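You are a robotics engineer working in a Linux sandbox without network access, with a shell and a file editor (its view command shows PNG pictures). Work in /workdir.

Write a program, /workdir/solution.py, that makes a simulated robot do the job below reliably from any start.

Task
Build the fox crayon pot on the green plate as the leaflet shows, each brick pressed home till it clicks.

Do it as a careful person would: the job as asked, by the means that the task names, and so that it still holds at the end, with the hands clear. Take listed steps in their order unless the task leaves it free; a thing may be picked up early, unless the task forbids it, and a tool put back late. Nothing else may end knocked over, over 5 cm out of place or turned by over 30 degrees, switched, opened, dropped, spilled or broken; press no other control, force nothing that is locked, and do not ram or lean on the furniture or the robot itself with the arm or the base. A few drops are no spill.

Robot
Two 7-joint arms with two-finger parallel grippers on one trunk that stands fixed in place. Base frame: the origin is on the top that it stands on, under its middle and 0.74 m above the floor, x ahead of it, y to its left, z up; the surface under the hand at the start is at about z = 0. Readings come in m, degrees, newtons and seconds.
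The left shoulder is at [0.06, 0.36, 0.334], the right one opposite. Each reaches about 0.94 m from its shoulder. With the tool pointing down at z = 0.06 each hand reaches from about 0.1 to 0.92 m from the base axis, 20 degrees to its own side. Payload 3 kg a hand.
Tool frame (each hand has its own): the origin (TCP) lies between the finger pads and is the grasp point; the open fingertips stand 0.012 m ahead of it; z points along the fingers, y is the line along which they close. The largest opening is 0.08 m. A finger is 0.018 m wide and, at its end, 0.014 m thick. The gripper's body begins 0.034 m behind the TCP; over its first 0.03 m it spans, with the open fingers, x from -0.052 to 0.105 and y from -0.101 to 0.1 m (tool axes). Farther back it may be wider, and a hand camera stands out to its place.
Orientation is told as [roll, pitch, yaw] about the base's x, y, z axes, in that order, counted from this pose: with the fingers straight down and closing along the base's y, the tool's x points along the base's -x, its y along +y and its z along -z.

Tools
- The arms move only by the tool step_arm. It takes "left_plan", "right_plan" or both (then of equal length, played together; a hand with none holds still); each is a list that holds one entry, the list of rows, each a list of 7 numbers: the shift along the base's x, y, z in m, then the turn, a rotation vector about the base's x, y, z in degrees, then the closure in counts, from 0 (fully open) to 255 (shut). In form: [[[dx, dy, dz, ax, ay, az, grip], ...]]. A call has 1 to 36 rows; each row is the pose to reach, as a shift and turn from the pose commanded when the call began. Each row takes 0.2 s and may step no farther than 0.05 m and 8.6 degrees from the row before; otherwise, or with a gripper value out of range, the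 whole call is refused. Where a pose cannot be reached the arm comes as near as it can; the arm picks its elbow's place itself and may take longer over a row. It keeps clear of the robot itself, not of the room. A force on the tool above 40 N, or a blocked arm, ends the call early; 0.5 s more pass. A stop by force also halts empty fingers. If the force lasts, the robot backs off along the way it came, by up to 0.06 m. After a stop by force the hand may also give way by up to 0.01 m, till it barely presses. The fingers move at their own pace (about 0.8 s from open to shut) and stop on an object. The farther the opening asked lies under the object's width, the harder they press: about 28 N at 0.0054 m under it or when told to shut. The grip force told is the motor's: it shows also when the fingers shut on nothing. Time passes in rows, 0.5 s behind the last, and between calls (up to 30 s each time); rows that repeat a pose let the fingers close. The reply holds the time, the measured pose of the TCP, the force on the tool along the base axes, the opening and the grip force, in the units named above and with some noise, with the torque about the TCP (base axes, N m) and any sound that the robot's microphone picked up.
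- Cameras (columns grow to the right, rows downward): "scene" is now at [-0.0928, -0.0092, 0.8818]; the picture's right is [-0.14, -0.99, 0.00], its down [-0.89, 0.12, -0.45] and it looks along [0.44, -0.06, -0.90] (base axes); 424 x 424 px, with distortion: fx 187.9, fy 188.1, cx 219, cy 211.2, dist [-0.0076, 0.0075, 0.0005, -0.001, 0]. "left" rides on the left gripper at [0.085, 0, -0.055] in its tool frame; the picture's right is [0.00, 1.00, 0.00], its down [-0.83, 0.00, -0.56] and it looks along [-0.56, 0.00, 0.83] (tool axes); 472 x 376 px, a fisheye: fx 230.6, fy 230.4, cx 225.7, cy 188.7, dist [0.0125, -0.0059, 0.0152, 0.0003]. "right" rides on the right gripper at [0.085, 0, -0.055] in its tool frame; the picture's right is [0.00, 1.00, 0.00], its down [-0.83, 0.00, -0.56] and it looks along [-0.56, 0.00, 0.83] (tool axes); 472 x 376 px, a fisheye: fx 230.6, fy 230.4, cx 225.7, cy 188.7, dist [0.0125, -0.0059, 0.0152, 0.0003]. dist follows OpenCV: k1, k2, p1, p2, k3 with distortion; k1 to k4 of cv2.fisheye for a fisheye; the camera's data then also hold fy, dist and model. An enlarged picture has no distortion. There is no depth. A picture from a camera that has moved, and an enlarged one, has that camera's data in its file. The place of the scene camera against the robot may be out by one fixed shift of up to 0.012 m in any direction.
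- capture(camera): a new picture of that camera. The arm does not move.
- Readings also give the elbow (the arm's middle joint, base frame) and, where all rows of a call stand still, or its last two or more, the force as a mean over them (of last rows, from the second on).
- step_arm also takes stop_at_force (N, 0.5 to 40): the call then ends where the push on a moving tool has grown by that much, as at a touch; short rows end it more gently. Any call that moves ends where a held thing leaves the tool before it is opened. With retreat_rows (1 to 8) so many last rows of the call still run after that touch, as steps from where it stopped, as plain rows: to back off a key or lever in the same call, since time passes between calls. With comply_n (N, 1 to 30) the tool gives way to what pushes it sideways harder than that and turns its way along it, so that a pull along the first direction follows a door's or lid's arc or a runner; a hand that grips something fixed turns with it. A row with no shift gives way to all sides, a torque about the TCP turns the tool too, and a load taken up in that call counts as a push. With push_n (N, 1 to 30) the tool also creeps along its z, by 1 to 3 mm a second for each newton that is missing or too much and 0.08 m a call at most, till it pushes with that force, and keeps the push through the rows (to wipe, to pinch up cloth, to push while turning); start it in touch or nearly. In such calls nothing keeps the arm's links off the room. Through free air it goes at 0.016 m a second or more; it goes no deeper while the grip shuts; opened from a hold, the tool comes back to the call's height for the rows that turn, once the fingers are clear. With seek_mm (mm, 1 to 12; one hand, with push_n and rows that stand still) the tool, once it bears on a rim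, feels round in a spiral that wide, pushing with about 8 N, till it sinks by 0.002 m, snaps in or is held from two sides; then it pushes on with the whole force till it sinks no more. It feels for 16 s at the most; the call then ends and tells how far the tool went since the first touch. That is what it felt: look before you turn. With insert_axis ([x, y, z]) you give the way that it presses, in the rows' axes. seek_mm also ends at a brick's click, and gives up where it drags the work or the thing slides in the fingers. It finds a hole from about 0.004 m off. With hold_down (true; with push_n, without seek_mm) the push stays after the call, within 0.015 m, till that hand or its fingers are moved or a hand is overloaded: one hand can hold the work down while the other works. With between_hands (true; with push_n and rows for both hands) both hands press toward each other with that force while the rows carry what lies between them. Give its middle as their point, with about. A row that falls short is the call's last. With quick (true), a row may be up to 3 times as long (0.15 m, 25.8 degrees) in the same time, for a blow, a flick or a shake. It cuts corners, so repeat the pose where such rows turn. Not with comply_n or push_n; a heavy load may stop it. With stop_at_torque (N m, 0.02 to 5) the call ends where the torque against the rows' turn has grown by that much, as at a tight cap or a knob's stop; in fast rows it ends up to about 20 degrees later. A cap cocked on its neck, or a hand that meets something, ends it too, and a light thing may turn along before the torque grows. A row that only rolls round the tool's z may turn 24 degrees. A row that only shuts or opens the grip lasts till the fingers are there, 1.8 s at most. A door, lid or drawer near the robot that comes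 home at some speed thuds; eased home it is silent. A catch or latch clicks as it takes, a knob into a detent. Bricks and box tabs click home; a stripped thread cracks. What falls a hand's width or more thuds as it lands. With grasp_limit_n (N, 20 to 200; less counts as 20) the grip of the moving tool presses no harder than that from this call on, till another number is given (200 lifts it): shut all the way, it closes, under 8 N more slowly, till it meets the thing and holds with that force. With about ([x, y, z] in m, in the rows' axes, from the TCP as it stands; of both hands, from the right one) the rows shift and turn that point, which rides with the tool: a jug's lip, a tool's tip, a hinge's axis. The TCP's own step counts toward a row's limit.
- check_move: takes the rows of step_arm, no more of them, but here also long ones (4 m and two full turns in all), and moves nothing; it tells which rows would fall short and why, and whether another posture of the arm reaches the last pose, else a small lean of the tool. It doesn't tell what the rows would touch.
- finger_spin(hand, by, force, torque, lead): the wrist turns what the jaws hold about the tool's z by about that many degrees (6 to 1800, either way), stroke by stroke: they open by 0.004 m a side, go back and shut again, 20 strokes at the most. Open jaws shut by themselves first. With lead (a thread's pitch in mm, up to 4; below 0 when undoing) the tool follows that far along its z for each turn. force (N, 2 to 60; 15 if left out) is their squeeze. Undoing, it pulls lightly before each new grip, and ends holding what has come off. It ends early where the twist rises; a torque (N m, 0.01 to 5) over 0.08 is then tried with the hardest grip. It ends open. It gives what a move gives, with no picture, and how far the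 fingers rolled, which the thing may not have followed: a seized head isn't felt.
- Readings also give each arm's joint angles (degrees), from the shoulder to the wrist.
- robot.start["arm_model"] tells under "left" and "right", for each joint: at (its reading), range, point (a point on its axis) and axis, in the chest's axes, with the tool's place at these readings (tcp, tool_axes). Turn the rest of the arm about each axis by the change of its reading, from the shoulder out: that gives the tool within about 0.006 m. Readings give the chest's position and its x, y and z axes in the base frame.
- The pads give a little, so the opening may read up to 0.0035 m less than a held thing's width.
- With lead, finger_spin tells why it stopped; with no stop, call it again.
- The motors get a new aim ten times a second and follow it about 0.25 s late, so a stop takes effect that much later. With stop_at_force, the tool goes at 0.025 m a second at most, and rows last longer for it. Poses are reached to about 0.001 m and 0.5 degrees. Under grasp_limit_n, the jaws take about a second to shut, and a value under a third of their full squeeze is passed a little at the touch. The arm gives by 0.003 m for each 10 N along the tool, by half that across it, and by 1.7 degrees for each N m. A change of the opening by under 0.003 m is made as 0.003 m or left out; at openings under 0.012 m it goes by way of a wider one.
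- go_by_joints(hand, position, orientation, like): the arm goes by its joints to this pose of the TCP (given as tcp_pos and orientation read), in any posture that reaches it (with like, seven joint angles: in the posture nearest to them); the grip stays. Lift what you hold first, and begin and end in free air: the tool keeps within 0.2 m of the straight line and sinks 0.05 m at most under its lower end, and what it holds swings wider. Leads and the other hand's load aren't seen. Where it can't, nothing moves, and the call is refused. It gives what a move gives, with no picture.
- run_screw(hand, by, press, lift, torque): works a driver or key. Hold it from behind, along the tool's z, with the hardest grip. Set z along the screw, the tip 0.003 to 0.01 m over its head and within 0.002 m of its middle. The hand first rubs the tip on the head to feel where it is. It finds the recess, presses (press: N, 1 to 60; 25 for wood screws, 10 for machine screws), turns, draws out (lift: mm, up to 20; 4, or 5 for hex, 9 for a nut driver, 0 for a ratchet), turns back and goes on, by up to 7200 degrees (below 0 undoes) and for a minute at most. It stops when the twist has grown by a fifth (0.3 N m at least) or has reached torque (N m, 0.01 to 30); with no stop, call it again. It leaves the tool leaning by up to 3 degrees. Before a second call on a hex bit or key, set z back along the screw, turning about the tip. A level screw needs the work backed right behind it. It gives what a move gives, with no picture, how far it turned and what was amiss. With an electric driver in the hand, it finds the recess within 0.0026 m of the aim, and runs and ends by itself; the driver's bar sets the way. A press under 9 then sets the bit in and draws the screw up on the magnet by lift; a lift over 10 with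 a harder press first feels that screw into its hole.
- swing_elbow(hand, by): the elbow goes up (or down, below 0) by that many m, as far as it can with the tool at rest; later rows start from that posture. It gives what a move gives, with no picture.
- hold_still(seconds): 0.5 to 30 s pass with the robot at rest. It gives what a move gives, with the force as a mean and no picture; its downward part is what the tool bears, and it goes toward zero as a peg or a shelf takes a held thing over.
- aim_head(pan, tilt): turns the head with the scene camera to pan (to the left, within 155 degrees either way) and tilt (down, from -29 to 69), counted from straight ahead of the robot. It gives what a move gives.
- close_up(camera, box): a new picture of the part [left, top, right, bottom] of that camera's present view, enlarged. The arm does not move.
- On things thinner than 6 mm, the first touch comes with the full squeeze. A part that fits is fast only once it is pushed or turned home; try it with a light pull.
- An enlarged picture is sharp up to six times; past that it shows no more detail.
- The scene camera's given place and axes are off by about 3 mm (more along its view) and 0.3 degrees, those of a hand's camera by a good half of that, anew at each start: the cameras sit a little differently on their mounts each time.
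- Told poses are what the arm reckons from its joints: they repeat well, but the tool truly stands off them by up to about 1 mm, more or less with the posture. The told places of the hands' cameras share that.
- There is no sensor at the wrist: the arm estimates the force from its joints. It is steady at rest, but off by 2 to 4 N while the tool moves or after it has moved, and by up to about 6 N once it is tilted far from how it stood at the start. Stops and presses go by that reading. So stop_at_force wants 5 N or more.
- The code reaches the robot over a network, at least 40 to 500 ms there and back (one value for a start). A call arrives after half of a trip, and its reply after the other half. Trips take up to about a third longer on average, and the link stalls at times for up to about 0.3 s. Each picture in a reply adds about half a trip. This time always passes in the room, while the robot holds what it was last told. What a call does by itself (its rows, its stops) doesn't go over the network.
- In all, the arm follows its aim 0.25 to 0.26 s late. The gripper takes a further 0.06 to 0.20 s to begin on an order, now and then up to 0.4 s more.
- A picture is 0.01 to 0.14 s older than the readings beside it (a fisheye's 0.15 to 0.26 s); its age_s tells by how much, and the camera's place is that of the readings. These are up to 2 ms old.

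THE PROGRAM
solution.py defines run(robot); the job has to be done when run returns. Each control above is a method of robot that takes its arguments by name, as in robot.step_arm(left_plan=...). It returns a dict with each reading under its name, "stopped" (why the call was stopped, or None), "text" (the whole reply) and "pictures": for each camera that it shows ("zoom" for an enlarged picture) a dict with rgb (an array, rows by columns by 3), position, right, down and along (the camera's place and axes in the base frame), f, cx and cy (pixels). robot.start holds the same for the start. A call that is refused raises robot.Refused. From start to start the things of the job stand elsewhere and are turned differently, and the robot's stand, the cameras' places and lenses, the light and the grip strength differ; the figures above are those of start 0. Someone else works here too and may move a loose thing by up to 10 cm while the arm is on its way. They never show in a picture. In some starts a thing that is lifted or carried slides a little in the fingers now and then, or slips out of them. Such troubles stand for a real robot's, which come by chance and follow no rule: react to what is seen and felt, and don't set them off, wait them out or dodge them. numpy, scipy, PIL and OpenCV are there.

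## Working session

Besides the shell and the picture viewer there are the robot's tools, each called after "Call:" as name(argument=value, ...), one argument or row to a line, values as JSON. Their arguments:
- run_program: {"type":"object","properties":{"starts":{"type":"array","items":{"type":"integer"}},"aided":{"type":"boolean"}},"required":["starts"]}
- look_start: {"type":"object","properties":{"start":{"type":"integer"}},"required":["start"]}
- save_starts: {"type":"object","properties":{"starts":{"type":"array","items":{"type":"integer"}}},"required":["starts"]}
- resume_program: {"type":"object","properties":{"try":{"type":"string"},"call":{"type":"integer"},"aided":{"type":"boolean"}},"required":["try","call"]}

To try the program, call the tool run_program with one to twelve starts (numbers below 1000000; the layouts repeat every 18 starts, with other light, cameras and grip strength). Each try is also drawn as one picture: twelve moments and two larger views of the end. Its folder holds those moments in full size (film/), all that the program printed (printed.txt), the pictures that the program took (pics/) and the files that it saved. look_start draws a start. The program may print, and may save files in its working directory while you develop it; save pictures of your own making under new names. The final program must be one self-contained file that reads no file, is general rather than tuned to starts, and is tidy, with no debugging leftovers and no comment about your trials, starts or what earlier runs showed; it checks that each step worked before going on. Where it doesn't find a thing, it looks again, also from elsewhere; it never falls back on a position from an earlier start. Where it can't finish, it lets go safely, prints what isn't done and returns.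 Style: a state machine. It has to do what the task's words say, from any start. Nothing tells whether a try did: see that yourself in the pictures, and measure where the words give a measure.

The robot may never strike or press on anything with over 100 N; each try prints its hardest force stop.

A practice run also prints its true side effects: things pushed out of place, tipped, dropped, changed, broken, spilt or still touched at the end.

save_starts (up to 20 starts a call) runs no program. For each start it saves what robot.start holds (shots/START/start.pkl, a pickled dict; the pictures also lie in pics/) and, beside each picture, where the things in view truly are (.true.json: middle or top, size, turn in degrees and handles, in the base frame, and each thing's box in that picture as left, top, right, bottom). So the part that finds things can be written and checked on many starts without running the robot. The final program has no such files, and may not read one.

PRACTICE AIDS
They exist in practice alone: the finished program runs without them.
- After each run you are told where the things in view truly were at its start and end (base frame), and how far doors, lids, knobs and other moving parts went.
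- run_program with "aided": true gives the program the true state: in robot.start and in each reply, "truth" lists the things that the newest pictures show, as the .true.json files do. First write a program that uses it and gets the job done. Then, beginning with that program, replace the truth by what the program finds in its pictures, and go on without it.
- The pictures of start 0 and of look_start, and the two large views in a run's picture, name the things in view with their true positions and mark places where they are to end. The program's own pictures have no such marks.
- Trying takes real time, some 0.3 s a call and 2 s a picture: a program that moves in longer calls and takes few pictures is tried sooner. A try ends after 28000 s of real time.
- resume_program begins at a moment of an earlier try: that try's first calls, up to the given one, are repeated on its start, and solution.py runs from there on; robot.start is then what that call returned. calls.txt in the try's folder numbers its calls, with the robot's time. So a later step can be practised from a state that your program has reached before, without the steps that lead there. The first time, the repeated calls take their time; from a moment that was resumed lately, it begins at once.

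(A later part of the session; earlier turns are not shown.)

```bash
cd /workdir/runs; cut -c1-230 033_start10/log.txt | sed -n 1,110p
```

```text
> start 0s
   joints left [20.3, -4.0, 6.8, 121.3, 0.5, 62.7, 26.8] -> [-7.6, -43.6, 0.4, 147.6, 0.4, 76.1, -7.5] 2.0s
   joints right [0.4, -4.1, 0.1, 123.7, -0.1, 60.5, 0.6] -> [-7.7, -43.5, 0.4, 147.5, 0.2, 76.0, -7.4] 2.0s
> find_plate_and_leaflet 6s
   joints right [-7.7, -43.5, 0.4, 147.5, 0.2, 76.1, -7.4] -> [-7.7, -43.5, 0.4, 147.5, 0.2, 76.1, -7.4] 0.8s
   joints left [6.0, -19.1, 36.7, 140.1, 13.7, 56.3, 33.4] -> [42.2, -15.3, 1.9, 140.4, 0.5, 55.0, 43.6] 1.9s
      gains 0.88 [-389, -356, -364, -364]
      gains 0.88 [-389, -357, -364, -364]
find_work (355.92 -28.59 -3.55) y-102.31 t(-0.26 -0.26) [np.float64(0.88)]
leaflet (470.03 23.41 0.00) y1.00 t(0.00 0.00) 0.23400000000000018
> calibrate 17s
      gains 0.89 [-319, -315, -359, -324]
calibrate left (355.92 -29.23 -2.42) y-102.37 t(-0.21 -0.29) 0.8876892823939854
   joints left [23.0, 15.4, 30.0, 139.7, -17.0, 27.9, -82.5] -> [52.2, 13.1, 2.7, 140.2, -1.2, 26.6, -94.2] 1.7s
      gains 0.88 [-319, -276, -280, -338]
calibrate left (351.50 -29.53 -2.04) y-102.37 t(-0.12 0.26) 0.8773338249405995
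mount [ -2.25  -0.44   2.23 353.67 -28.78]
   joints left [50.6, -5.2, 4.4, 136.1, 0.6, 49.0, -95.5] -> [-23.8, -38.3, -0.1, 144.2, 0.1, 73.9, -24.0] 3.1s
   joints right [8.2, 12.1, 35.8, 145.5, -16.5, 25.7, 58.3] -> [48.9, 9.6, -2.2, 145.8, 0.8, 24.9, 46.0] 2.0s
      gains 0.86 [-330, -334, -349, -314]
calibrate right (354.35 -32.28 -4.18) y-102.10 t(-0.09 0.27) 0.8571630483173929
   joints right [31.2, 8.0, 18.7, 148.9, -6.4, 23.9, -94.4] -> [44.8, 7.5, 5.8, 149.0, -2.0, 23.7, -97.5] 1.3s
      gains 0.83 [-288, -304, -318, -389]
calibrate right (353.59 -26.68 -3.65) y-102.12 t(0.04 -0.18) 0.83438429126649
mount [ -1.14  -2.69   3.91 353.23 -29.57]
> survey 47s
   joints right [4.2, -28.7, -16.8, 148.5, -11.3, 79.3, -5.2] -> [-17.4, -27.6, 3.4, 148.8, -3.4, 78.2, -13.5] 1.5s
   joints right [-17.4, -27.6, 3.4, 148.8, -3.4, 78.1, -13.4] -> [-31.4, -33.6, 0.8, 140.9, 0.4, 72.9, -31.0] 2.1s
   joints left [-5.1, -19.4, 37.2, 137.8, 21.8, 77.2, 20.4] -> [44.1, -15.6, -9.2, 138.4, 9.5, 73.7, 31.5] 2.3s
      elbow left [-0.025, 0.443, 0.6379] [0.36, 0.3917, 0.2999]
   joints left [25.1, -33.3, -28.0, 149.7, -13.8, 81.1, 8.5] -> [-6.0, -29.4, 0.9, 150.2, -1.3, 79.0, -4.8] 1.7s
survey [('blackround', 1), ('blueround', 1), ('brownslope', 2), ('orangelong', 8), ('orangesquare', 3), ('whitelong', 1), ('whiteround', 1), ('whitesquare', 2)]
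    orange long (272.62 -185.42 6.01) y20.34 t(-0.93 0.83) 0.91 [[1.0, 0.0, 0.0, 0.05, 0.0]]
    orange long (415.43 228.87 4.88) y53.03 t(-1.16 0.20) 0.89 [[0.93, 0.0, 0.0, 0.11, 0.0]]
    white long (416.47 -172.86 6.47) y7.64 t(-0.22 0.33) 0.89 [[0.0, 0.0, 0.0, 0.0, 1.0], [0.0, 0.0, 0.0, 0.0, 1.0]]
    orange long (293.96 322.04 2.68) y95.56 t(-1.81 3.03) 0.88 [[0.99, 0.0, 0.0, 0.04, 0.0]]
    orange long (177.85 199.77 5.58) y45.49 t(0.43 -0.28) 0.87 [[0.93, 0.0, 0.01, 0.1, 0.0]]
    orange long (330.92 203.62 5.61) y92.33 t(-1.94 -0.26) 0.87 [[0.95, 0.0, 0.0, 0.08, 0.0]]
    orange long (362.40 129.72 4.49) y-19.62 t(-0.32 0.05) 0.85 [[0.98, 0.0, 0.0, 0.03, 0.0], [0.99, 0.0, 0.0, 0.03, 0.0]]
    orange long (258.76 -414.81 4.07) y78.53 t(2.70 -1.85) 0.84 [[1.0, 0.0, 0.0, 0.03, 0.0]]
    orange long (265.55 -308.81 6.27) y90.21 t(1.04 0.12) 0.83 [[0.85, 0.0, 0.0, 0.11, 0.01], [0.91, 0.0, 0.0, 0.08, 0.0]]
    orange square (266.67 251.51 3.68) y88.51 t(0.35 0.21) 0.88 [[0.85, 0.0, 0.0, 0.17, 0.0], [0.76, 0.0, 0.0, 0.16, 0.01]]
    white square (405.61 -229.17 6.43) y52.35 t(-0.34 0.68) 0.87 [[0.0, 0.0, 0.0, 0.0, 1.0]]
    white round (415.74 -325.63 4.03) y57.79 t(-0.70 -0.70) 0.86 [[0.0, 0.0, 0.0, 0.0, 1.0]]
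    orange square (344.24 -288.25 3.05) y15.33 t(-0.60 -0.07) 0.86 [[0.9, 0.0, 0.0, 0.11, 0.0]]
    white square (87.26 -247.63 0.34) y37.41 t(0.93 0.34) 0.83 [[0.0, 0.0, 0.02, 0.0, 0.7]]
    orange square (194.39 -330.25 5.14) y64.02 t(0.03 -0.34) 0.82 [[0.68, 0.0, 0.01, 0.2, 0.01]]
    blue round (191.26 352.87 1.05) y40.59 t(-0.33 -0.40) 0.78 [[0.0, 1.0, 0.03, 0.0, 0.0]]
    brown slope (216.50 293.21 1.87) y-100.61 t(-0.19 -0.13) 0.82 [[0.0, 0.0, 0.28, 0.83, 0.01]]
    brown slope (403.13 366.84 3.54) y-46.78 t(0.65 0.16) 0.77 [[0.0, 0.0, 0.94, 0.84, 0.0]]
    black round (253.45 187.83 5.68) y4.00 t(2.39 1.57) 0.67 [[0.0, 0.0, 0.63, 0.0, 0.03]]
> choose 126s
> inspect 126s
   joints left [-5.9, -29.4, 0.9, 150.2, -1.4, 79.0, -4.8] -> [-24.0, -38.0, 0.1, 144.0, 0.1, 73.9, -23.8] 1.6s
   joints right [-8.8, -1.8, 36.8, 150.1, 2.0, 31.3, -1.1] -> [23.6, -1.5, 4.1, 150.1, 0.1, 31.4, 0.2] 2.0s
inspect [('white', 'long', '(414.96 -172.14 5.36) y7.63 t(-0.27 0.49)', np.float64(0.88))]
> choose 135s
> grasp 136s
grasp right builds white long hold (0.00 0.00 20.20) y0.00 t(0.00 0.00) w 31.7 open 40.7 stretch 0.330 wind -65
   close (416.21 -171.71 6.23) y7.67 t(-0.18 0.27) 0.92 [1.2 0.4 0.9]
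> carry 143s
      gains 0.81 [-265, -297, -186, -248]
   measure 0.73 0.81 rel (0.03 -0.17 34.56) y-0.23 t(0.05 0.34) held (-0.42 0.34 -20.46) y-0.03 t(0.04 0.60) work (353.42 -29.60 0.42) y-102.10 t(0.08 -0.18)
> enter 154s
      gains 0.88 [-133, -135, -43, -23]
   measure 0.84 0.88 rel (-0.08 0.46 7.65) y0.39 t(-0.02 -0.23) held (-0.28 0.54 -20.20) y0.03 t(0.20 0.48) work (353.21 -29.62 0.72) y-102.16 t(0.05 -0.13)
       134.3 right [0.3225, -0.0224, 0.0305] miss 2.7 F [0.4, -2.4, 7.2] w 0.031   
      gains 0.89 [-117, -118, -44, -18]
   measure 0.87 0.89 rel (0.26 -0.02 3.13) y-0.01 t(-0.02 -0.28) held (-0.25 0.56 -20.44) y0.03 t(0.12 0.33) work (354.02 -30.06 0.50) y-102.35 t(0.03 -0.13)
> press 163s
       137.3 right [0.3227, -0.0226, 0.0276] miss 2.2 F [-1.0, -0.4, 7.6] w 0.031   
       139.8 right [0.3231, -0.0226, 0.027] miss 1.7 F [0.0, 1.4, 5.6] w 0.031 click  
> verify 175s
      gains 0.90 [-77, -90, -108, -60]
   measure 0.92 0.90 rel (0.16 0.03 -0.03) y-0.02 t(-0.25 -0.18) held (-0.48 0.16 -48.46) y0.04 t(-0.26 -0.04) work (354.75 -29.89 0.56) y-102.33 t(-0.02 -0.14)
DONE step 2: white long brick at studs (4, 2) clicked 143.0
> choose 176s
> inspect 176s
   joints right [-28.9, -10.1, 52.5, 155.9, 16.1, 31.3, -11.8] -> [20.0, -6.5, 1.0, 156.2, 0.3, 30.2, -0.4] 2.5s
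inspect [('white', 'square', '(405.04 -228.33 6.57) y51.81 t(-0.91 0.29)', np.float64(0.8))]
> choose 187s
> grasp 188s
grasp right builds white square hold (0.00 0.00 20.20) y0.00 t(0.00 0.00) w 31.7 open 47.7 stretch 0.296 wind -14
   close (405.24 -227.51 6.22) y52.56 t(-0.20 -0.35) 0.87 [ 0.2  0.8 -0.4]
> carry 197s
      gains 0.80 [-301, -273, -244, -285]
   measure 0.83 0.80 rel (0.63 0.65 36.09) y-0.19 t(-0.09 -0.40) held (-0.01 0.58 -19.69) y-0.05 t(-0.01 -0.35) work (354.43 -29.98 0.68) y-102.36 t(-0.03 0.09)
> enter 204s
      gains 0.84 [-237, -236, -184, -180]
   measure 0.85 0.84 rel (1.09 -0.47 7.84) y0.57 t(0.16 -0.14) held (-0.10 0.78 -20.15) y0.18 t(-0.05 -0.61) work (354.14 -29.70 0.42) y-102.39 t(-0.03 0.00)
      gains 0.86 [-235, -217, -174, -151]
   measure 0.85 0.86 rel (-0.01 0.13 3.16) y0.20 t(-0.30 0.06) held (-0.22 0.67 -19.92) y0.08 t(-0.36 -0.36) work (354.72 -29.49 0.26) y-102.62 t(-0.07 0.05)
> press 214s
       174.8 right [0.3471, 0.0062, 0.0266] miss 2.2 F [0.5, -0.2, 5.7] w 0.031 click  
> verify 222s
      gains 0.87 [-268, -263, -195, -146]
   measure 0.85 0.87 rel (-0.17 0.05 0.28) y0.12 t(-0.20 0.08) held (1.12 0.20 -47.50) y0.05 t(-0.74 -0.16) work (355.12 -28.77 0.27) y-102.56 t(-0.04 0.08)
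DONE step 3: white square brick at studs (2, 3) clicked 178.0
> choose 223s
> survey 223s
   joints right [4.0, -28.6, -16.5, 148.4, -11.1, 79.4, -5.4] -> [-16.9, -27.4, 3.0, 148.6, -3.5, 78.3, -13.4] 1.4s
   joints right [-16.8, -27.4, 2.9, 148.6, -3.6, 78.3, -13.3] -> [-31.5, -33.5, 0.9, 140.8, 0.2, 73.0, -31.1] 2.0s
   joints left [-5.0, -19.2, 37.3, 137.7, 21.5, 77.3, 20.4] -> [44.4, -15.7, -9.3, 138.7, 9.2, 73.4, 31.8] 2.3s
   joints left [24.5, -32.9, -27.2, 149.5, -13.3, 81.3, 8.0] -> [-5.6, -29.2, 0.6, 149.9, -1.5, 79.5, -4.7] 1.7s
survey [('blackround', 1), ('blueround', 1), ('brownslope', 2), ('orangelong', 8), ('orangesquare', 3), ('whiteround', 1), ('whitesquare', 1)]
    orange long (272.44 -185.55 6.00) y20.31 t(-0.79 0.72) 0.91 [[1.0, 0.0, 0.0, 0.05, 0.0], [1.0, 0.0, 0.0, 0.05, 0.0]]
    orange long (178.00 199.83 5.60) y45.36 t(0.01 -0.33) 0.89 [[0.93, 0.0, 0.01, 0.1, 0.0], [0.93, 0.0, 0.01, 0.1, 0.0]]
    orange long (415.46 228.86 4.83) y53.07 t(-1.13 0.20) 0.89 [[0.93, 0.0, 0.0, 0.12, 0.0], [0.93, 0.0, 0.0, 0.11, 0.0]]
    orange long (293.93 322.20 2.45) y95.54 t(-1.80 3.07) 0.88 [[0.99, 0.0, 0.0, 0.05, 0.0], [0.99, 0.0, 0.0, 0.04, 0.0]]
    orange long (331.06 203.61 5.69) y92.43 t(-2.13 -0.29) 0.87 [[0.95, 0.0, 0.0, 0.08, 0.0], [0.95, 0.0, 0.0, 0.08, 0.0]]
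```

```bash
cd /workdir/runs; grep -n "black round" 033_start11/log.txt | cut -c1-200; awk '/DONE step 6: orange long brick at studs \(5, 7\)/{p=1} p{print} /DONE step 7/{exit}' 033_start11/log.txt | cut -c1-230 | head -120; grep -n -B6 -A6 "stopped\|force" 033_start17/log.txt | cut -c1-260 | head -50
```

```text
50:    black round (214.75 278.39 3.96) y5.49 t(-12.31 7.50) 0.75 [[0.0, 0.0, 0.98, 0.09, 0.0]]
298:grasp right builds black round hold (3.11 -0.00 22.12) y180.00 t(15.00 -0.00) w 31.7 open 47.7 stretch 0.576 wind 64
308:grasp right builds black round hold (3.11 -0.00 22.12) y180.00 t(15.00 -0.00) w 31.7 open 47.7 stretch 0.580 wind 63
318:grasp right builds black round hold (3.11 -0.00 22.12) y180.00 t(15.00 -0.00) w 31.7 open 47.7 stretch 0.598 wind 64
328:grasp right builds black round hold (3.11 -0.00 22.12) y180.00 t(15.00 -0.00) w 31.7 open 47.7 stretch 0.599 wind 64
343:DONE step 7: black round brick at studs (4, 1) clicked 592.0
DONE step 6: orange long brick at studs (5, 7) clicked 473.3
> choose 590s
> inspect 590s
   joints right [25.2, -18.8, 24.0, 148.7, 10.1, 48.8, -37.1] -> [-31.1, -33.8, 0.2, 141.0, 0.3, 72.7, -31.1] 2.6s
   joints left [-1.6, -13.9, 30.9, 159.6, 6.7, 67.9, -6.2] -> [26.9, -12.1, 1.0, 159.8, 0.2, 67.4, -0.2] 1.7s
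inspect [('black', 'round', '(211.15 284.91 2.75) y5.44 t(3.07 -9.52)', np.float64(0.62))]
> choose 599s
   joints left [26.5, -25.6, 1.3, 154.2, 0.3, 86.4, -0.5] -> [-15.5, -37.8, -7.8, 143.5, -5.0, 74.0, -20.5] 2.2s
> grasp 603s
grasp right builds black round hold (3.11 -0.00 22.12) y180.00 t(15.00 -0.00) w 31.7 open 47.7 stretch 0.576 wind 64
   close (202.07 281.84 -5.65) y4.55 t(11.24 -3.24) 0.48 [-9.1 -3.1 -8.4]
> choose 609s
> inspect 609s
   joints right [45.7, 24.6, 28.9, 101.0, 9.5, 55.3, -119.7] -> [-30.9, -33.8, 0.1, 141.0, 0.2, 72.8, -30.8] 3.3s
   joints left [7.7, -13.3, 20.2, 160.2, 4.4, 67.5, -3.8] -> [26.9, -12.5, -0.1, 160.3, 0.0, 67.3, 0.1] 1.4s
inspect [('black', 'round', '(210.83 284.34 2.61) y4.88 t(4.54 -8.30)', np.float64(0.63))]
> choose 620s
   joints left [26.5, -26.3, 0.4, 154.6, 0.2, 86.7, -0.1] -> [-15.7, -37.7, -7.6, 143.5, -4.9, 74.1, -20.4] 2.0s
> grasp 624s
grasp right builds black round hold (3.11 -0.00 22.12) y180.00 t(15.00 -0.00) w 31.7 open 47.7 stretch 0.580 wind 63
   close (206.83 281.25 -3.28) y3.07 t(-1.69 0.64) 0.50 [-4.  -3.1 -5.9]
> choose 630s
> inspect 630s
   joints right [45.9, 25.7, 28.9, 99.3, 10.4, 57.6, -119.2] -> [-31.3, -33.7, 0.4, 141.1, 0.2, 72.8, -31.0] 3.3s
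   joints left [7.7, -13.3, 20.3, 160.3, 4.4, 67.5, -4.1] -> [23.7, -12.4, 3.3, 160.2, 0.7, 67.3, -0.8] 1.4s
inspect [('black', 'round', '(212.59 282.06 0.32) y5.43 t(-0.86 -0.77)', np.float64(0.63))]
> choose 640s
   joints left [26.6, -26.3, 0.3, 154.6, 0.1, 86.7, -0.3] -> [-15.6, -37.8, -7.8, 143.5, -5.0, 74.1, -20.4] 2.0s
> grasp 643s
grasp right builds black round hold (3.11 -0.00 22.12) y180.00 t(15.00 -0.00) w 31.7 open 47.7 stretch 0.598 wind 64
   close (214.44 280.20 1.59) y4.44 t(-4.55 6.37) 0.58 [ 1.8 -1.9  1.3]
> choose 649s
> inspect 649s
   joints right [42.0, 29.9, 33.4, 92.8, -3.0, 66.4, -111.8] -> [-31.2, -33.8, 0.4, 141.1, 0.1, 72.7, -30.7] 3.3s
   joints left [7.9, -13.2, 20.3, 160.0, 4.3, 67.5, -3.9] -> [25.7, -12.4, 1.6, 160.1, 0.3, 67.3, -0.3] 1.4s
inspect [('black', 'round', '(212.34 281.91 0.16) y5.16 t(-0.13 -0.55)', np.float64(0.62))]
> choose 658s
   joints left [25.4, -26.1, 1.8, 154.5, 0.5, 86.5, -0.7] -> [-15.7, -37.8, -7.8, 143.6, -4.8, 74.0, -20.6] 2.0s
> grasp 660s
grasp right builds black round hold (3.11 -0.00 22.12) y180.00 t(15.00 -0.00) w 31.7 open 47.7 stretch 0.599 wind 64
   close (215.86 280.44 3.22) y6.16 t(-12.82 5.83) 0.81 [ 3.5 -1.5  3.1]
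> carry 670s
      gains 0.81 [-227, -243, -228, -247]
   measure 0.81 0.81 rel (-1.36 0.29 33.91) y0.08 t(0.27 0.40) held (-2.61 -0.00 -21.54) y-179.85 t(14.76 -0.53) work (289.38 -18.95 0.27) y-101.33 t(0.19 0.09)
> enter 676s
      gains 0.86 [-166, -182, -180, -172]
   measure 0.75 0.86 rel (-0.46 1.26 7.50) y0.10 t(-1.05 -0.22) held (-3.17 0.24 -20.99) y-179.99 t(15.35 -0.49) work (288.98 -19.06 0.36) y-101.45 t(0.42 0.04)
      gains 0.85 [-162, -149, -177, -162]
   measure 0.76 0.85 rel (0.65 -0.18 2.53) y0.30 t(-0.06 0.05) held (-4.25 0.21 -20.73) y-179.83 t(15.39 -0.60) work (289.15 -18.90 0.18) y-101.54 t(0.49 0.07)
> press 684s
       588.4 right [0.2443, -0.0096, 0.0469] miss 1.7 F [0.3, -3.0, 7.6] w 0.03 click  
> verify 693s
      gains 0.89 [-150, -151, -183, -172]
   measure 0.81 0.89 rel (-1.56 -0.17 -1.01) y-0.11 t(0.32 0.01) held (-10.22 0.36 -49.28) y179.75 t(15.28 -0.44) work (289.07 -19.07 0.34) y-101.51 t(0.22 0.11)
DONE step 7: black round brick at studs (4, 1) clicked 592.0
381-      gains 0.74 [-406, -394, -283, -240]
382-   measure 0.87 0.74 rel (1.48 -0.10 7.56) y-0.05 t(-0.01 -0.16) held (-0.88 -0.01 -19.19) y179.89 t(-0.37 0.09) work (281.28 185.39 0.30) y-74.55 t(0.00 0.08)
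383-       594.1 left [0.3239, 0.2125, 0.0669] miss 2.2 F [-4.0, 3.0, 16.6] w 0.0308   
384-      gains 0.76 [-374, -343, -254, -218]
385-   measure 0.87 0.76 rel (-0.61 -0.08 2.58) y-0.14 t(-0.15 -0.14) held (-0.75 -0.50 -19.11) y179.91 t(-0.37 0.09) work (280.94 185.39 0.49) y-74.46 t(0.01 0.13)
386-> press 739s
387:       596.3 left [0.3239, 0.2124, 0.0641] miss 0.0 F [1.6, 0.8, -0.7] w 0.0308 click stopped in row 5 (left hand): the force on the tool passed its limit at 49 N (the readings are from after the stop); the commanded pose is now the mea 
388-> verify 746s
389-      gains 0.79 [-482, -406, -330, -264]
390-   measure 0.93 0.79 rel (-0.39 0.03 -0.22) y-0.05 t(0.27 -0.30) held (-0.75 0.64 -48.65) y179.77 t(-0.49 0.38) work (282.18 185.59 0.44) y-74.67 t(0.07 0.04)
391-DONE step 8: orange long brick at studs (3, 7) clicked 599.4
392-> choose 747s
393-> inspect 748s
```

View /workdir/runs/033_start10/film.png

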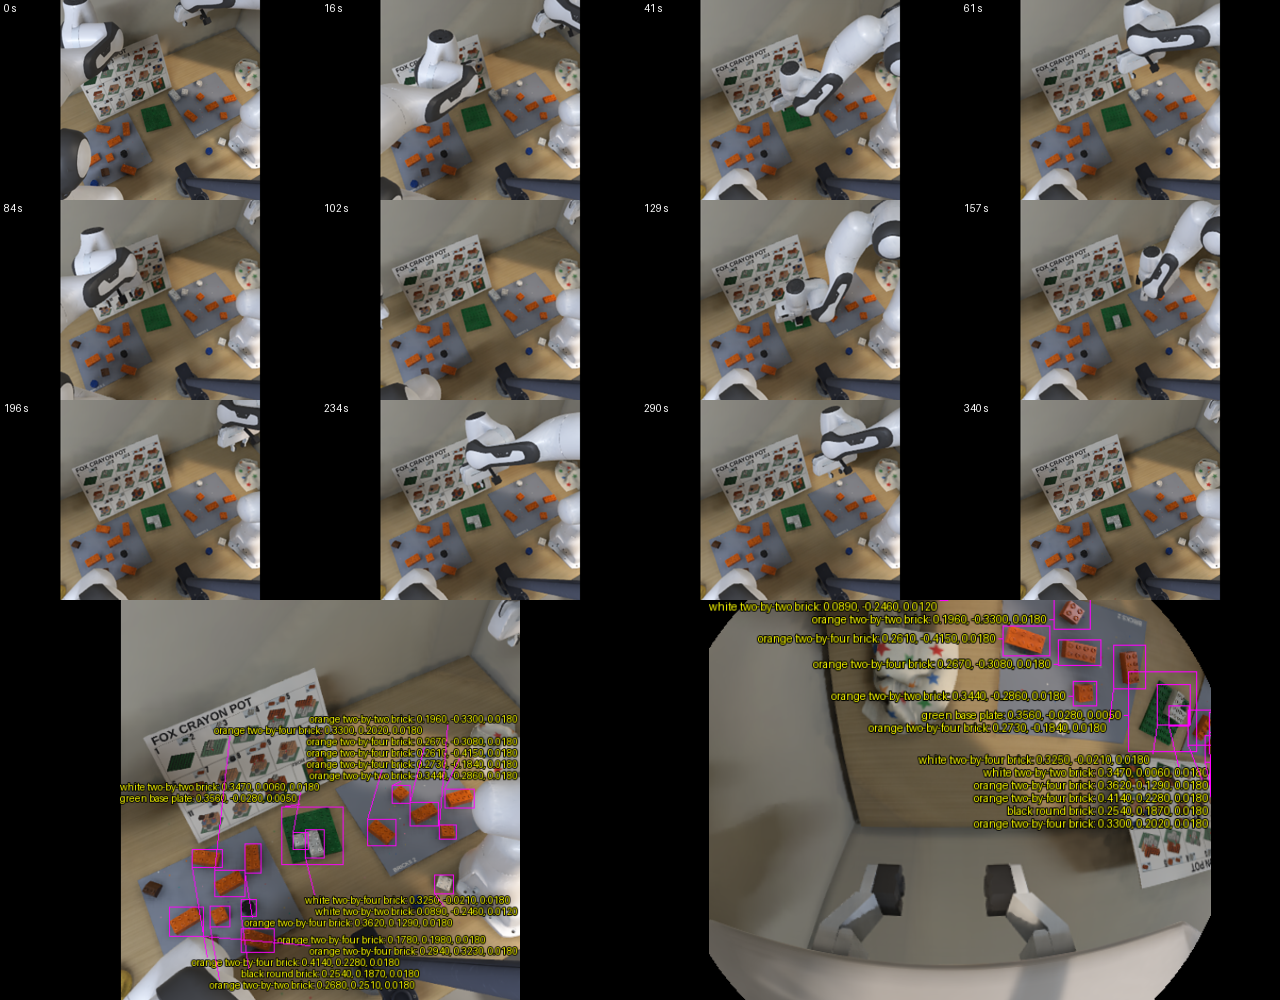

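```bash
cd /workdir/runs; ls 033_start10/film 033_start10 | head -70; ls ../shots; grep -n "blue" 033_start10/log.txt | cut -c1-150; cat ../dev/p3_find.py | sed -n 1,200p
```

```text
033_start10:
001_work.jpg
002_leaflet.jpg
003_i00.jpg
004_g00.jpg
005_m00.jpg
006_m00.jpg
007_m00.jpg
008_m00.jpg
009_i01.jpg
010_g01.jpg
011_m01.jpg
012_m01.jpg
013_m01.jpg
014_m01.jpg
calls.txt
film
film.png
log.txt
pics
printed.txt
solution.py

033_start10/film:
00_0s.png
01_16s.png
02_41s.png
03_61s.png
04_84s.png
05_102s.png
06_129s.png
07_157s.png
08_196s.png
09_234s.png
10_290s.png
11_340s.png
0
1
2
3
4
5
6
7
32:survey [('blackround', 1), ('blueround', 1), ('brownslope', 2), ('orangelong', 8), ('orangesquare', 3), ('whitelong', 1), ('whiteround', 1), ('whit
48:    blue round (191.26 352.87 1.05) y40.59 t(-0.33 -0.40) 0.78 [[0.0, 1.0, 0.03, 0.0, 0.0]]
105:survey [('blackround', 1), ('blueround', 1), ('brownslope', 2), ('orangelong', 8), ('orangesquare', 3), ('whiteround', 1), ('whitesquare', 1)]
119:    blue round (191.19 353.25 1.21) y40.56 t(0.03 -0.61) 0.78 [[0.0, 1.0, 0.03, 0.0, 0.0], [0.0, 1.0, 0.03, 0.0, 0.0]]
132:survey [('blackround', 1), ('blueround', 1), ('brownslope', 2), ('orangelong', 8), ('orangesquare', 3), ('whiteround', 1), ('whitesquare', 1)]
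148:    blue round (191.07 351.80 0.86) y40.92 t(-0.56 0.34) 0.77 [[0.0, 1.0, 0.05, 0.0, 0.0], [0.0, 1.0, 0.03, 0.0, 0.0], [0.0, 1.0, 0.03, 0.0, 0.0]]
158:survey [('blackround', 1), ('blueround', 1), ('brownslope', 2), ('orangelong', 8), ('orangesquare', 3), ('whiteround', 1), ('whitesquare', 1)]
173:    blue round (191.52 353.22 1.57) y40.81 t(-0.23 0.60) 0.77 [[0.0, 1.0, 0.1, 0.0, 0.01], [0.0, 1.0, 0.05, 0.0, 0.0], [0.0, 1.0, 0.03, 0.0, 0.0],

# ---------------------------------------------------------------- finding things

COLOURS = ("orange", "blue", "black", "brown", "white")
LEVEL = np.array([0.004, 0.004, 0.003, 1.5, 1.5, 6.0])
LOOSE = np.array([0.006, 0.006, 0.004, 10.0, 10.0, 10.0])


class Brick:
    """A loose brick, with the colour shares from each picture that showed it."""

    def __init__(self, kind, frame, score, shares):
        self.kind, self.frame, self.score, self.shares = kind, frame, score, shares

    @property
    def colour(self):
        orange, blue, dark, brown, white = np.mean(self.shares, 0)
        if self.kind == "round" and dark > 0.7 and blue < 0.4:
            return "black"
        fitting = (("orange", orange > 0.15), ("blue", blue > 0.12 and self.kind == "round"),
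                   ("brown", brown > 0.35 and self.kind == "slope"), ("white", white > 0.3), ("black", dark > 0.25))
        return next((colour for colour, fits in fitting if fits), "unknown")

    @property
    def shape(self):
        return SHAPES[self.kind]

    @property
    def middle(self):
        return apply(self.frame, BRICK_H / 2 * UP)


def from_above(view, height, grain, reach=0.2):
    """The picture laid flat on a level plane: the image, each pixel's place and whether the picture covers it."""
    corners = view.on_plane(np.array([[0, 0], [1, 0], [0, 1], [1, 1], [0.5, 0.5]]) * (view.size - 1.0), height)
    low = np.maximum(corners.min(0), corners[4] - reach)
    high = np.minimum(corners.max(0), corners[4] + reach)
    x, y = np.meshgrid(np.arange(low[0], high[0], grain), np.arange(low[1], high[1], grain))
    places = np.stack([x, y, np.full_like(x, height)], -1)
    pixels = view.project(places).astype(np.float32)
    image = cv2.remap(view.rgb, pixels[..., 0], pixels[..., 1], cv2.INTER_LINEAR, borderMode=cv2.BORDER_REPLICATE)
    return image, places, view.inside(pixels)


def find_studs(view, height):
    """Places and strengths of the rings that studs at about this height show."""
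    grain = 0.0005
    image, places, covered = from_above(view, height, grain)
    xx, xy, yy = slopes_of(cv2.GaussianBlur(np.log(image.astype(np.float32) + 25), (0, 0), 0.8))
    total = xx + yy + 4 * np.percentile((xx + yy)[covered], 35) + 0.02 ** 2
    u, v = np.meshgrid(*[np.arange(-12, 13) * grain] * 2)
    radius, angle = np.hypot(u, v), np.arctan2(v, u)
    ring = sum(np.exp(-0.5 * ((radius - r) / 0.0005) ** 2) / r for r in (BORE_R, STUD_R))
    ring /= ring.sum()
    strength = (cv2.filter2D((xx - yy) / total, -1, ring * np.cos(2 * angle))
                + cv2.filter2D(2 * xy / total, -1, ring * np.sin(2 * angle))) * covered
    peaks = (strength >= cv2.dilate(strength, np.ones((15, 15), np.uint8))) & (strength > 0.4)
    return places[peaks], strength[peaks]


def brick_guesses(studs):
    """(kind, pose, studs used) for each way that a pair of studs and its neighbours could be one brick's."""
    gaps = np.linalg.norm(studs[:, None] - studs, axis=2)
    guesses = {}
    for i, j in np.argwhere(np.abs(gaps - PITCH) < 0.002):
        step = studs[j] - studs[i]
        yaw = np.degrees(np.arctan2(step[1], step[0]))
        between = (studs[i] + studs[j]) / 2 - (BRICK_H + STUD_H) * UP
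        for kind, turn, offset, least in (("long", 0, 0, 7), ("long", 0, PITCH, 7), ("square", 0, 0, 4),
                                          ("round", 0, 0, 3), ("slope", 90, 0, 2)):
            frame = pose(between, yaw) @ pose((offset, PITCH / 2, 0), turn)
            misses = np.linalg.norm(apply(frame, SHAPES[kind].studs)[:, None, :2] - studs[:, :2], axis=2)
            used = frozenset(np.flatnonzero(misses.min(0) < 0.003))
            if len(used) >= least:
                guesses.setdefault((kind, used, i < j if len(used) == 2 else None), frame)
    return [(key[0], frame, key[1]) for key, frame in guesses.items()]


def silhouette(view, shape, frame):
    mask = np.zeros(view.rgb.shape[:2], np.uint8)
    corners = view.project(apply(frame, shape.body_edges[:, :3]))
    return cv2.fillConvexPoly(mask, cv2.convexHull(np.rint(np.clip(corners, -5000, 5000)).astype(np.int32)), 1)


def body_pixels(view, shape, frame):
    """Masks of the picture: the shape's own pixels, and a band round it."""
    mask = silhouette(view, shape, frame)
    millimetre = view.scale(frame[:3, 3]) / 1000
    inner = cv2.distanceTransform(mask, cv2.DIST_L2, 3) > millimetre
    outer = cv2.distanceTransform(1 - mask, cv2.DIST_L2, 3)
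    return inner, (outer > 3 * millimetre) & (outer < 14 * millimetre)


def hue_and_fullness(rgb):
    hsv = cv2.cvtColor(np.asarray(rgb, np.float32).reshape(-1, 1, 3) / 255, cv2.COLOR_RGB2HSV)
    return hsv.reshape(np.shape(rgb)).transpose(-1, *range(np.ndim(rgb) - 1))


def colour_tests(rgb, around):
    """Which pixels look like each of the COLOURS, in the light round them."""
    hue, fullness, _ = hue_and_fullness(rgb)
    value, warmth = rgb.max(-1) / around, (rgb[..., 0] - rgb[..., 2]) / around
    red, green, blue = np.moveaxis(rgb + 8, -1, 0)
    reddish = np.abs(wrap(hue - 12)) < 20
    return np.array([reddish & (fullness > 0.5) & (warmth > 0.75), (blue > 1.35 * red) & (blue > 1.2 * green),
                     (value < 0.6) & (green < 1.35 * red), reddish & (fullness > 0.25) & (value < 1.05),
                     (fullness < 0.4) & (value > 0.9)])


def colour_shares(view, shape, frame):
    """The shares of the shape's pixels that look like each of the COLOURS."""
    inner, band = body_pixels(view, shape, frame)
    if inner.sum() < 30 or band.sum() < 30:
        return np.zeros(len(COLOURS))
    return colour_tests(cv2.blur(view.rgb, (3, 3))[inner].astype(float), np.median(view.rgb[band].max(1)) + 1.0).mean(1)


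def fit_brick(view, kind, frame):
    """The brick that this guess settles on, as level as the guess or leaning."""
    shape = SHAPES[kind]
    ground = max(MAT_H, shape.lowest(frame))
    guesses = [moved(frame, turn=(0, 0, turn)) for turn in (-4, 0, 4)]
    fits = []
    for _, start in search(view, shape, guesses, 0.002, 0.001, 150)[:1]:
        level = refine([view], shape, start, LEVEL)
        for fit in (level, refine([view], shape, start, LOOSE, start=0.0022)):
            fits.append((match(view, shape, fit) - 0.002 * tilt_of(fit), fit))
    score, frame = max(fits, key=lambda pair: pair[0], default=(0.0, frame))
    score += 0.002 * tilt_of(frame)
    if 0.45 < score < 0.8:
        fit, better = locate(view, shape, frame, 0.002, slack=LOOSE, enough=0.8)
        if better - 0.002 * tilt_of(fit) > score - 0.002 * tilt_of(frame):
            score, frame = better, fit
    shares = colour_shares(view, shape, frame)
    lowest = shape.lowest(frame)
    if lowest < 0 or lowest > ground and score < 0.8:
        sight = frame[:3, 3] - view.eye
        frame = moved(frame, sight / sight[2] * (np.clip(lowest, 0, ground) - lowest))
    return Brick(kind, frame, score, [shares])


def overlap(first, second):
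    """Whether two bricks would fill the same room."""
    for one, other in ((first, second), (second, first)):
        core = apply(np.linalg.inv(other.frame) @ one.frame, one.shape.studs * [1, 1, 0.5])
        if (np.abs(core - BRICK_H / 2 * UP) < [*other.shape.half, 0.016]).all(1).any():
            return True
    return False


def best_apart(bricks):
    """Of bricks that would fill the same room, the one that explains the most."""
    kept = []
    for brick in sorted(bricks, key=lambda each: -each.score - 0.025 * len(each.shape.studs)):
        if not any(overlap(brick, other) for other in kept):
            kept.append(brick)
    return kept


def find_bricks(view, wanted):
    """The upright bricks whose studs show at wanted places."""
    studs, _ = find_studs(view, MAT_H / 2 + BRICK_H + STUD_H)
    guesses = brick_guesses(studs[wanted(studs)])
    bricks, taken = [], set()
    for size in range(8, 1, -1):
        fits = [(fit_brick(view, kind, frame), used) for kind, frame, used in guesses
                if len(used) == size and not used & taken]
        for brick, used in fits:
            if brick.score > 0.55 and (brick.colour, brick.kind) in {(slot.colour, slot.kind) for slot in MODEL}:
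                bricks.append(brick)
                taken |= used
    return best_apart(bricks)


def odd_spots(view, colour, bricks):
    """Places in line with a patch of this colour beside the known bricks, or with a crowd of its unexplained edges."""
    pixels = np.stack(np.meshgrid(*map(np.arange, view.size)), -1).astype(float)
    millimetre = view.scale(view.on_plane(view.size / 2, BRICK_H)) / 1000

    def block(side):
        return np.ones((max(2, int(side * millimetre)),) * 2, np.uint8)

    rgb, around = cv2.blur(view.rgb, (3, 3)).astype(float), cv2.medianBlur(view.rgb, 2 * int(40 * millimetre) + 1) + 1.0
    coloured = colour_tests(rgb, around.max(2))[COLOURS.index(colour)].astype(np.float32)
    known = cv2.dilate(sum((silhouette(view, *brick) for brick in bricks), np.zeros_like(view.unexplained)), block(5))
    contrast = np.linalg.norm(np.log((rgb + 20) / (around + 20)), axis=2)
    patches = cv2.morphologyEx(coloured * (known == 0) * np.minimum(contrast, 1.2) ** 2, cv2.MORPH_OPEN, block(5))
    edges = cv2.dilate(cv2.morphologyEx(coloured, cv2.MORPH_OPEN, block(2)), block(5)) * view.edge_maps(0).max(0) ** 2
    found = []
    for clues, least in ((patches, 0.02), (edges, 0.01)):
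        crowd = cv2.GaussianBlur(clues, (0, 0), 12 * millimetre)
        peaks = (crowd >= cv2.dilate(crowd, block(25))) & (crowd > least)
        found.append(view.on_plane(pixels[peaks][np.argsort(-crowd[peaks])], BRICK_H))
    return found


def resting_turns(kind):
    """The ways in which a brick can lie on level ground."""
    tips = {"long": [(90, 0, 0), (0, 90, 0)], "square": [(90, 0, 0)], "round": [(90, 0, 0)],
            "slope": [(90, 0, 0), (-90, 0, 0), (0, -90, 0), (0, 140, 0)]}[kind]
```

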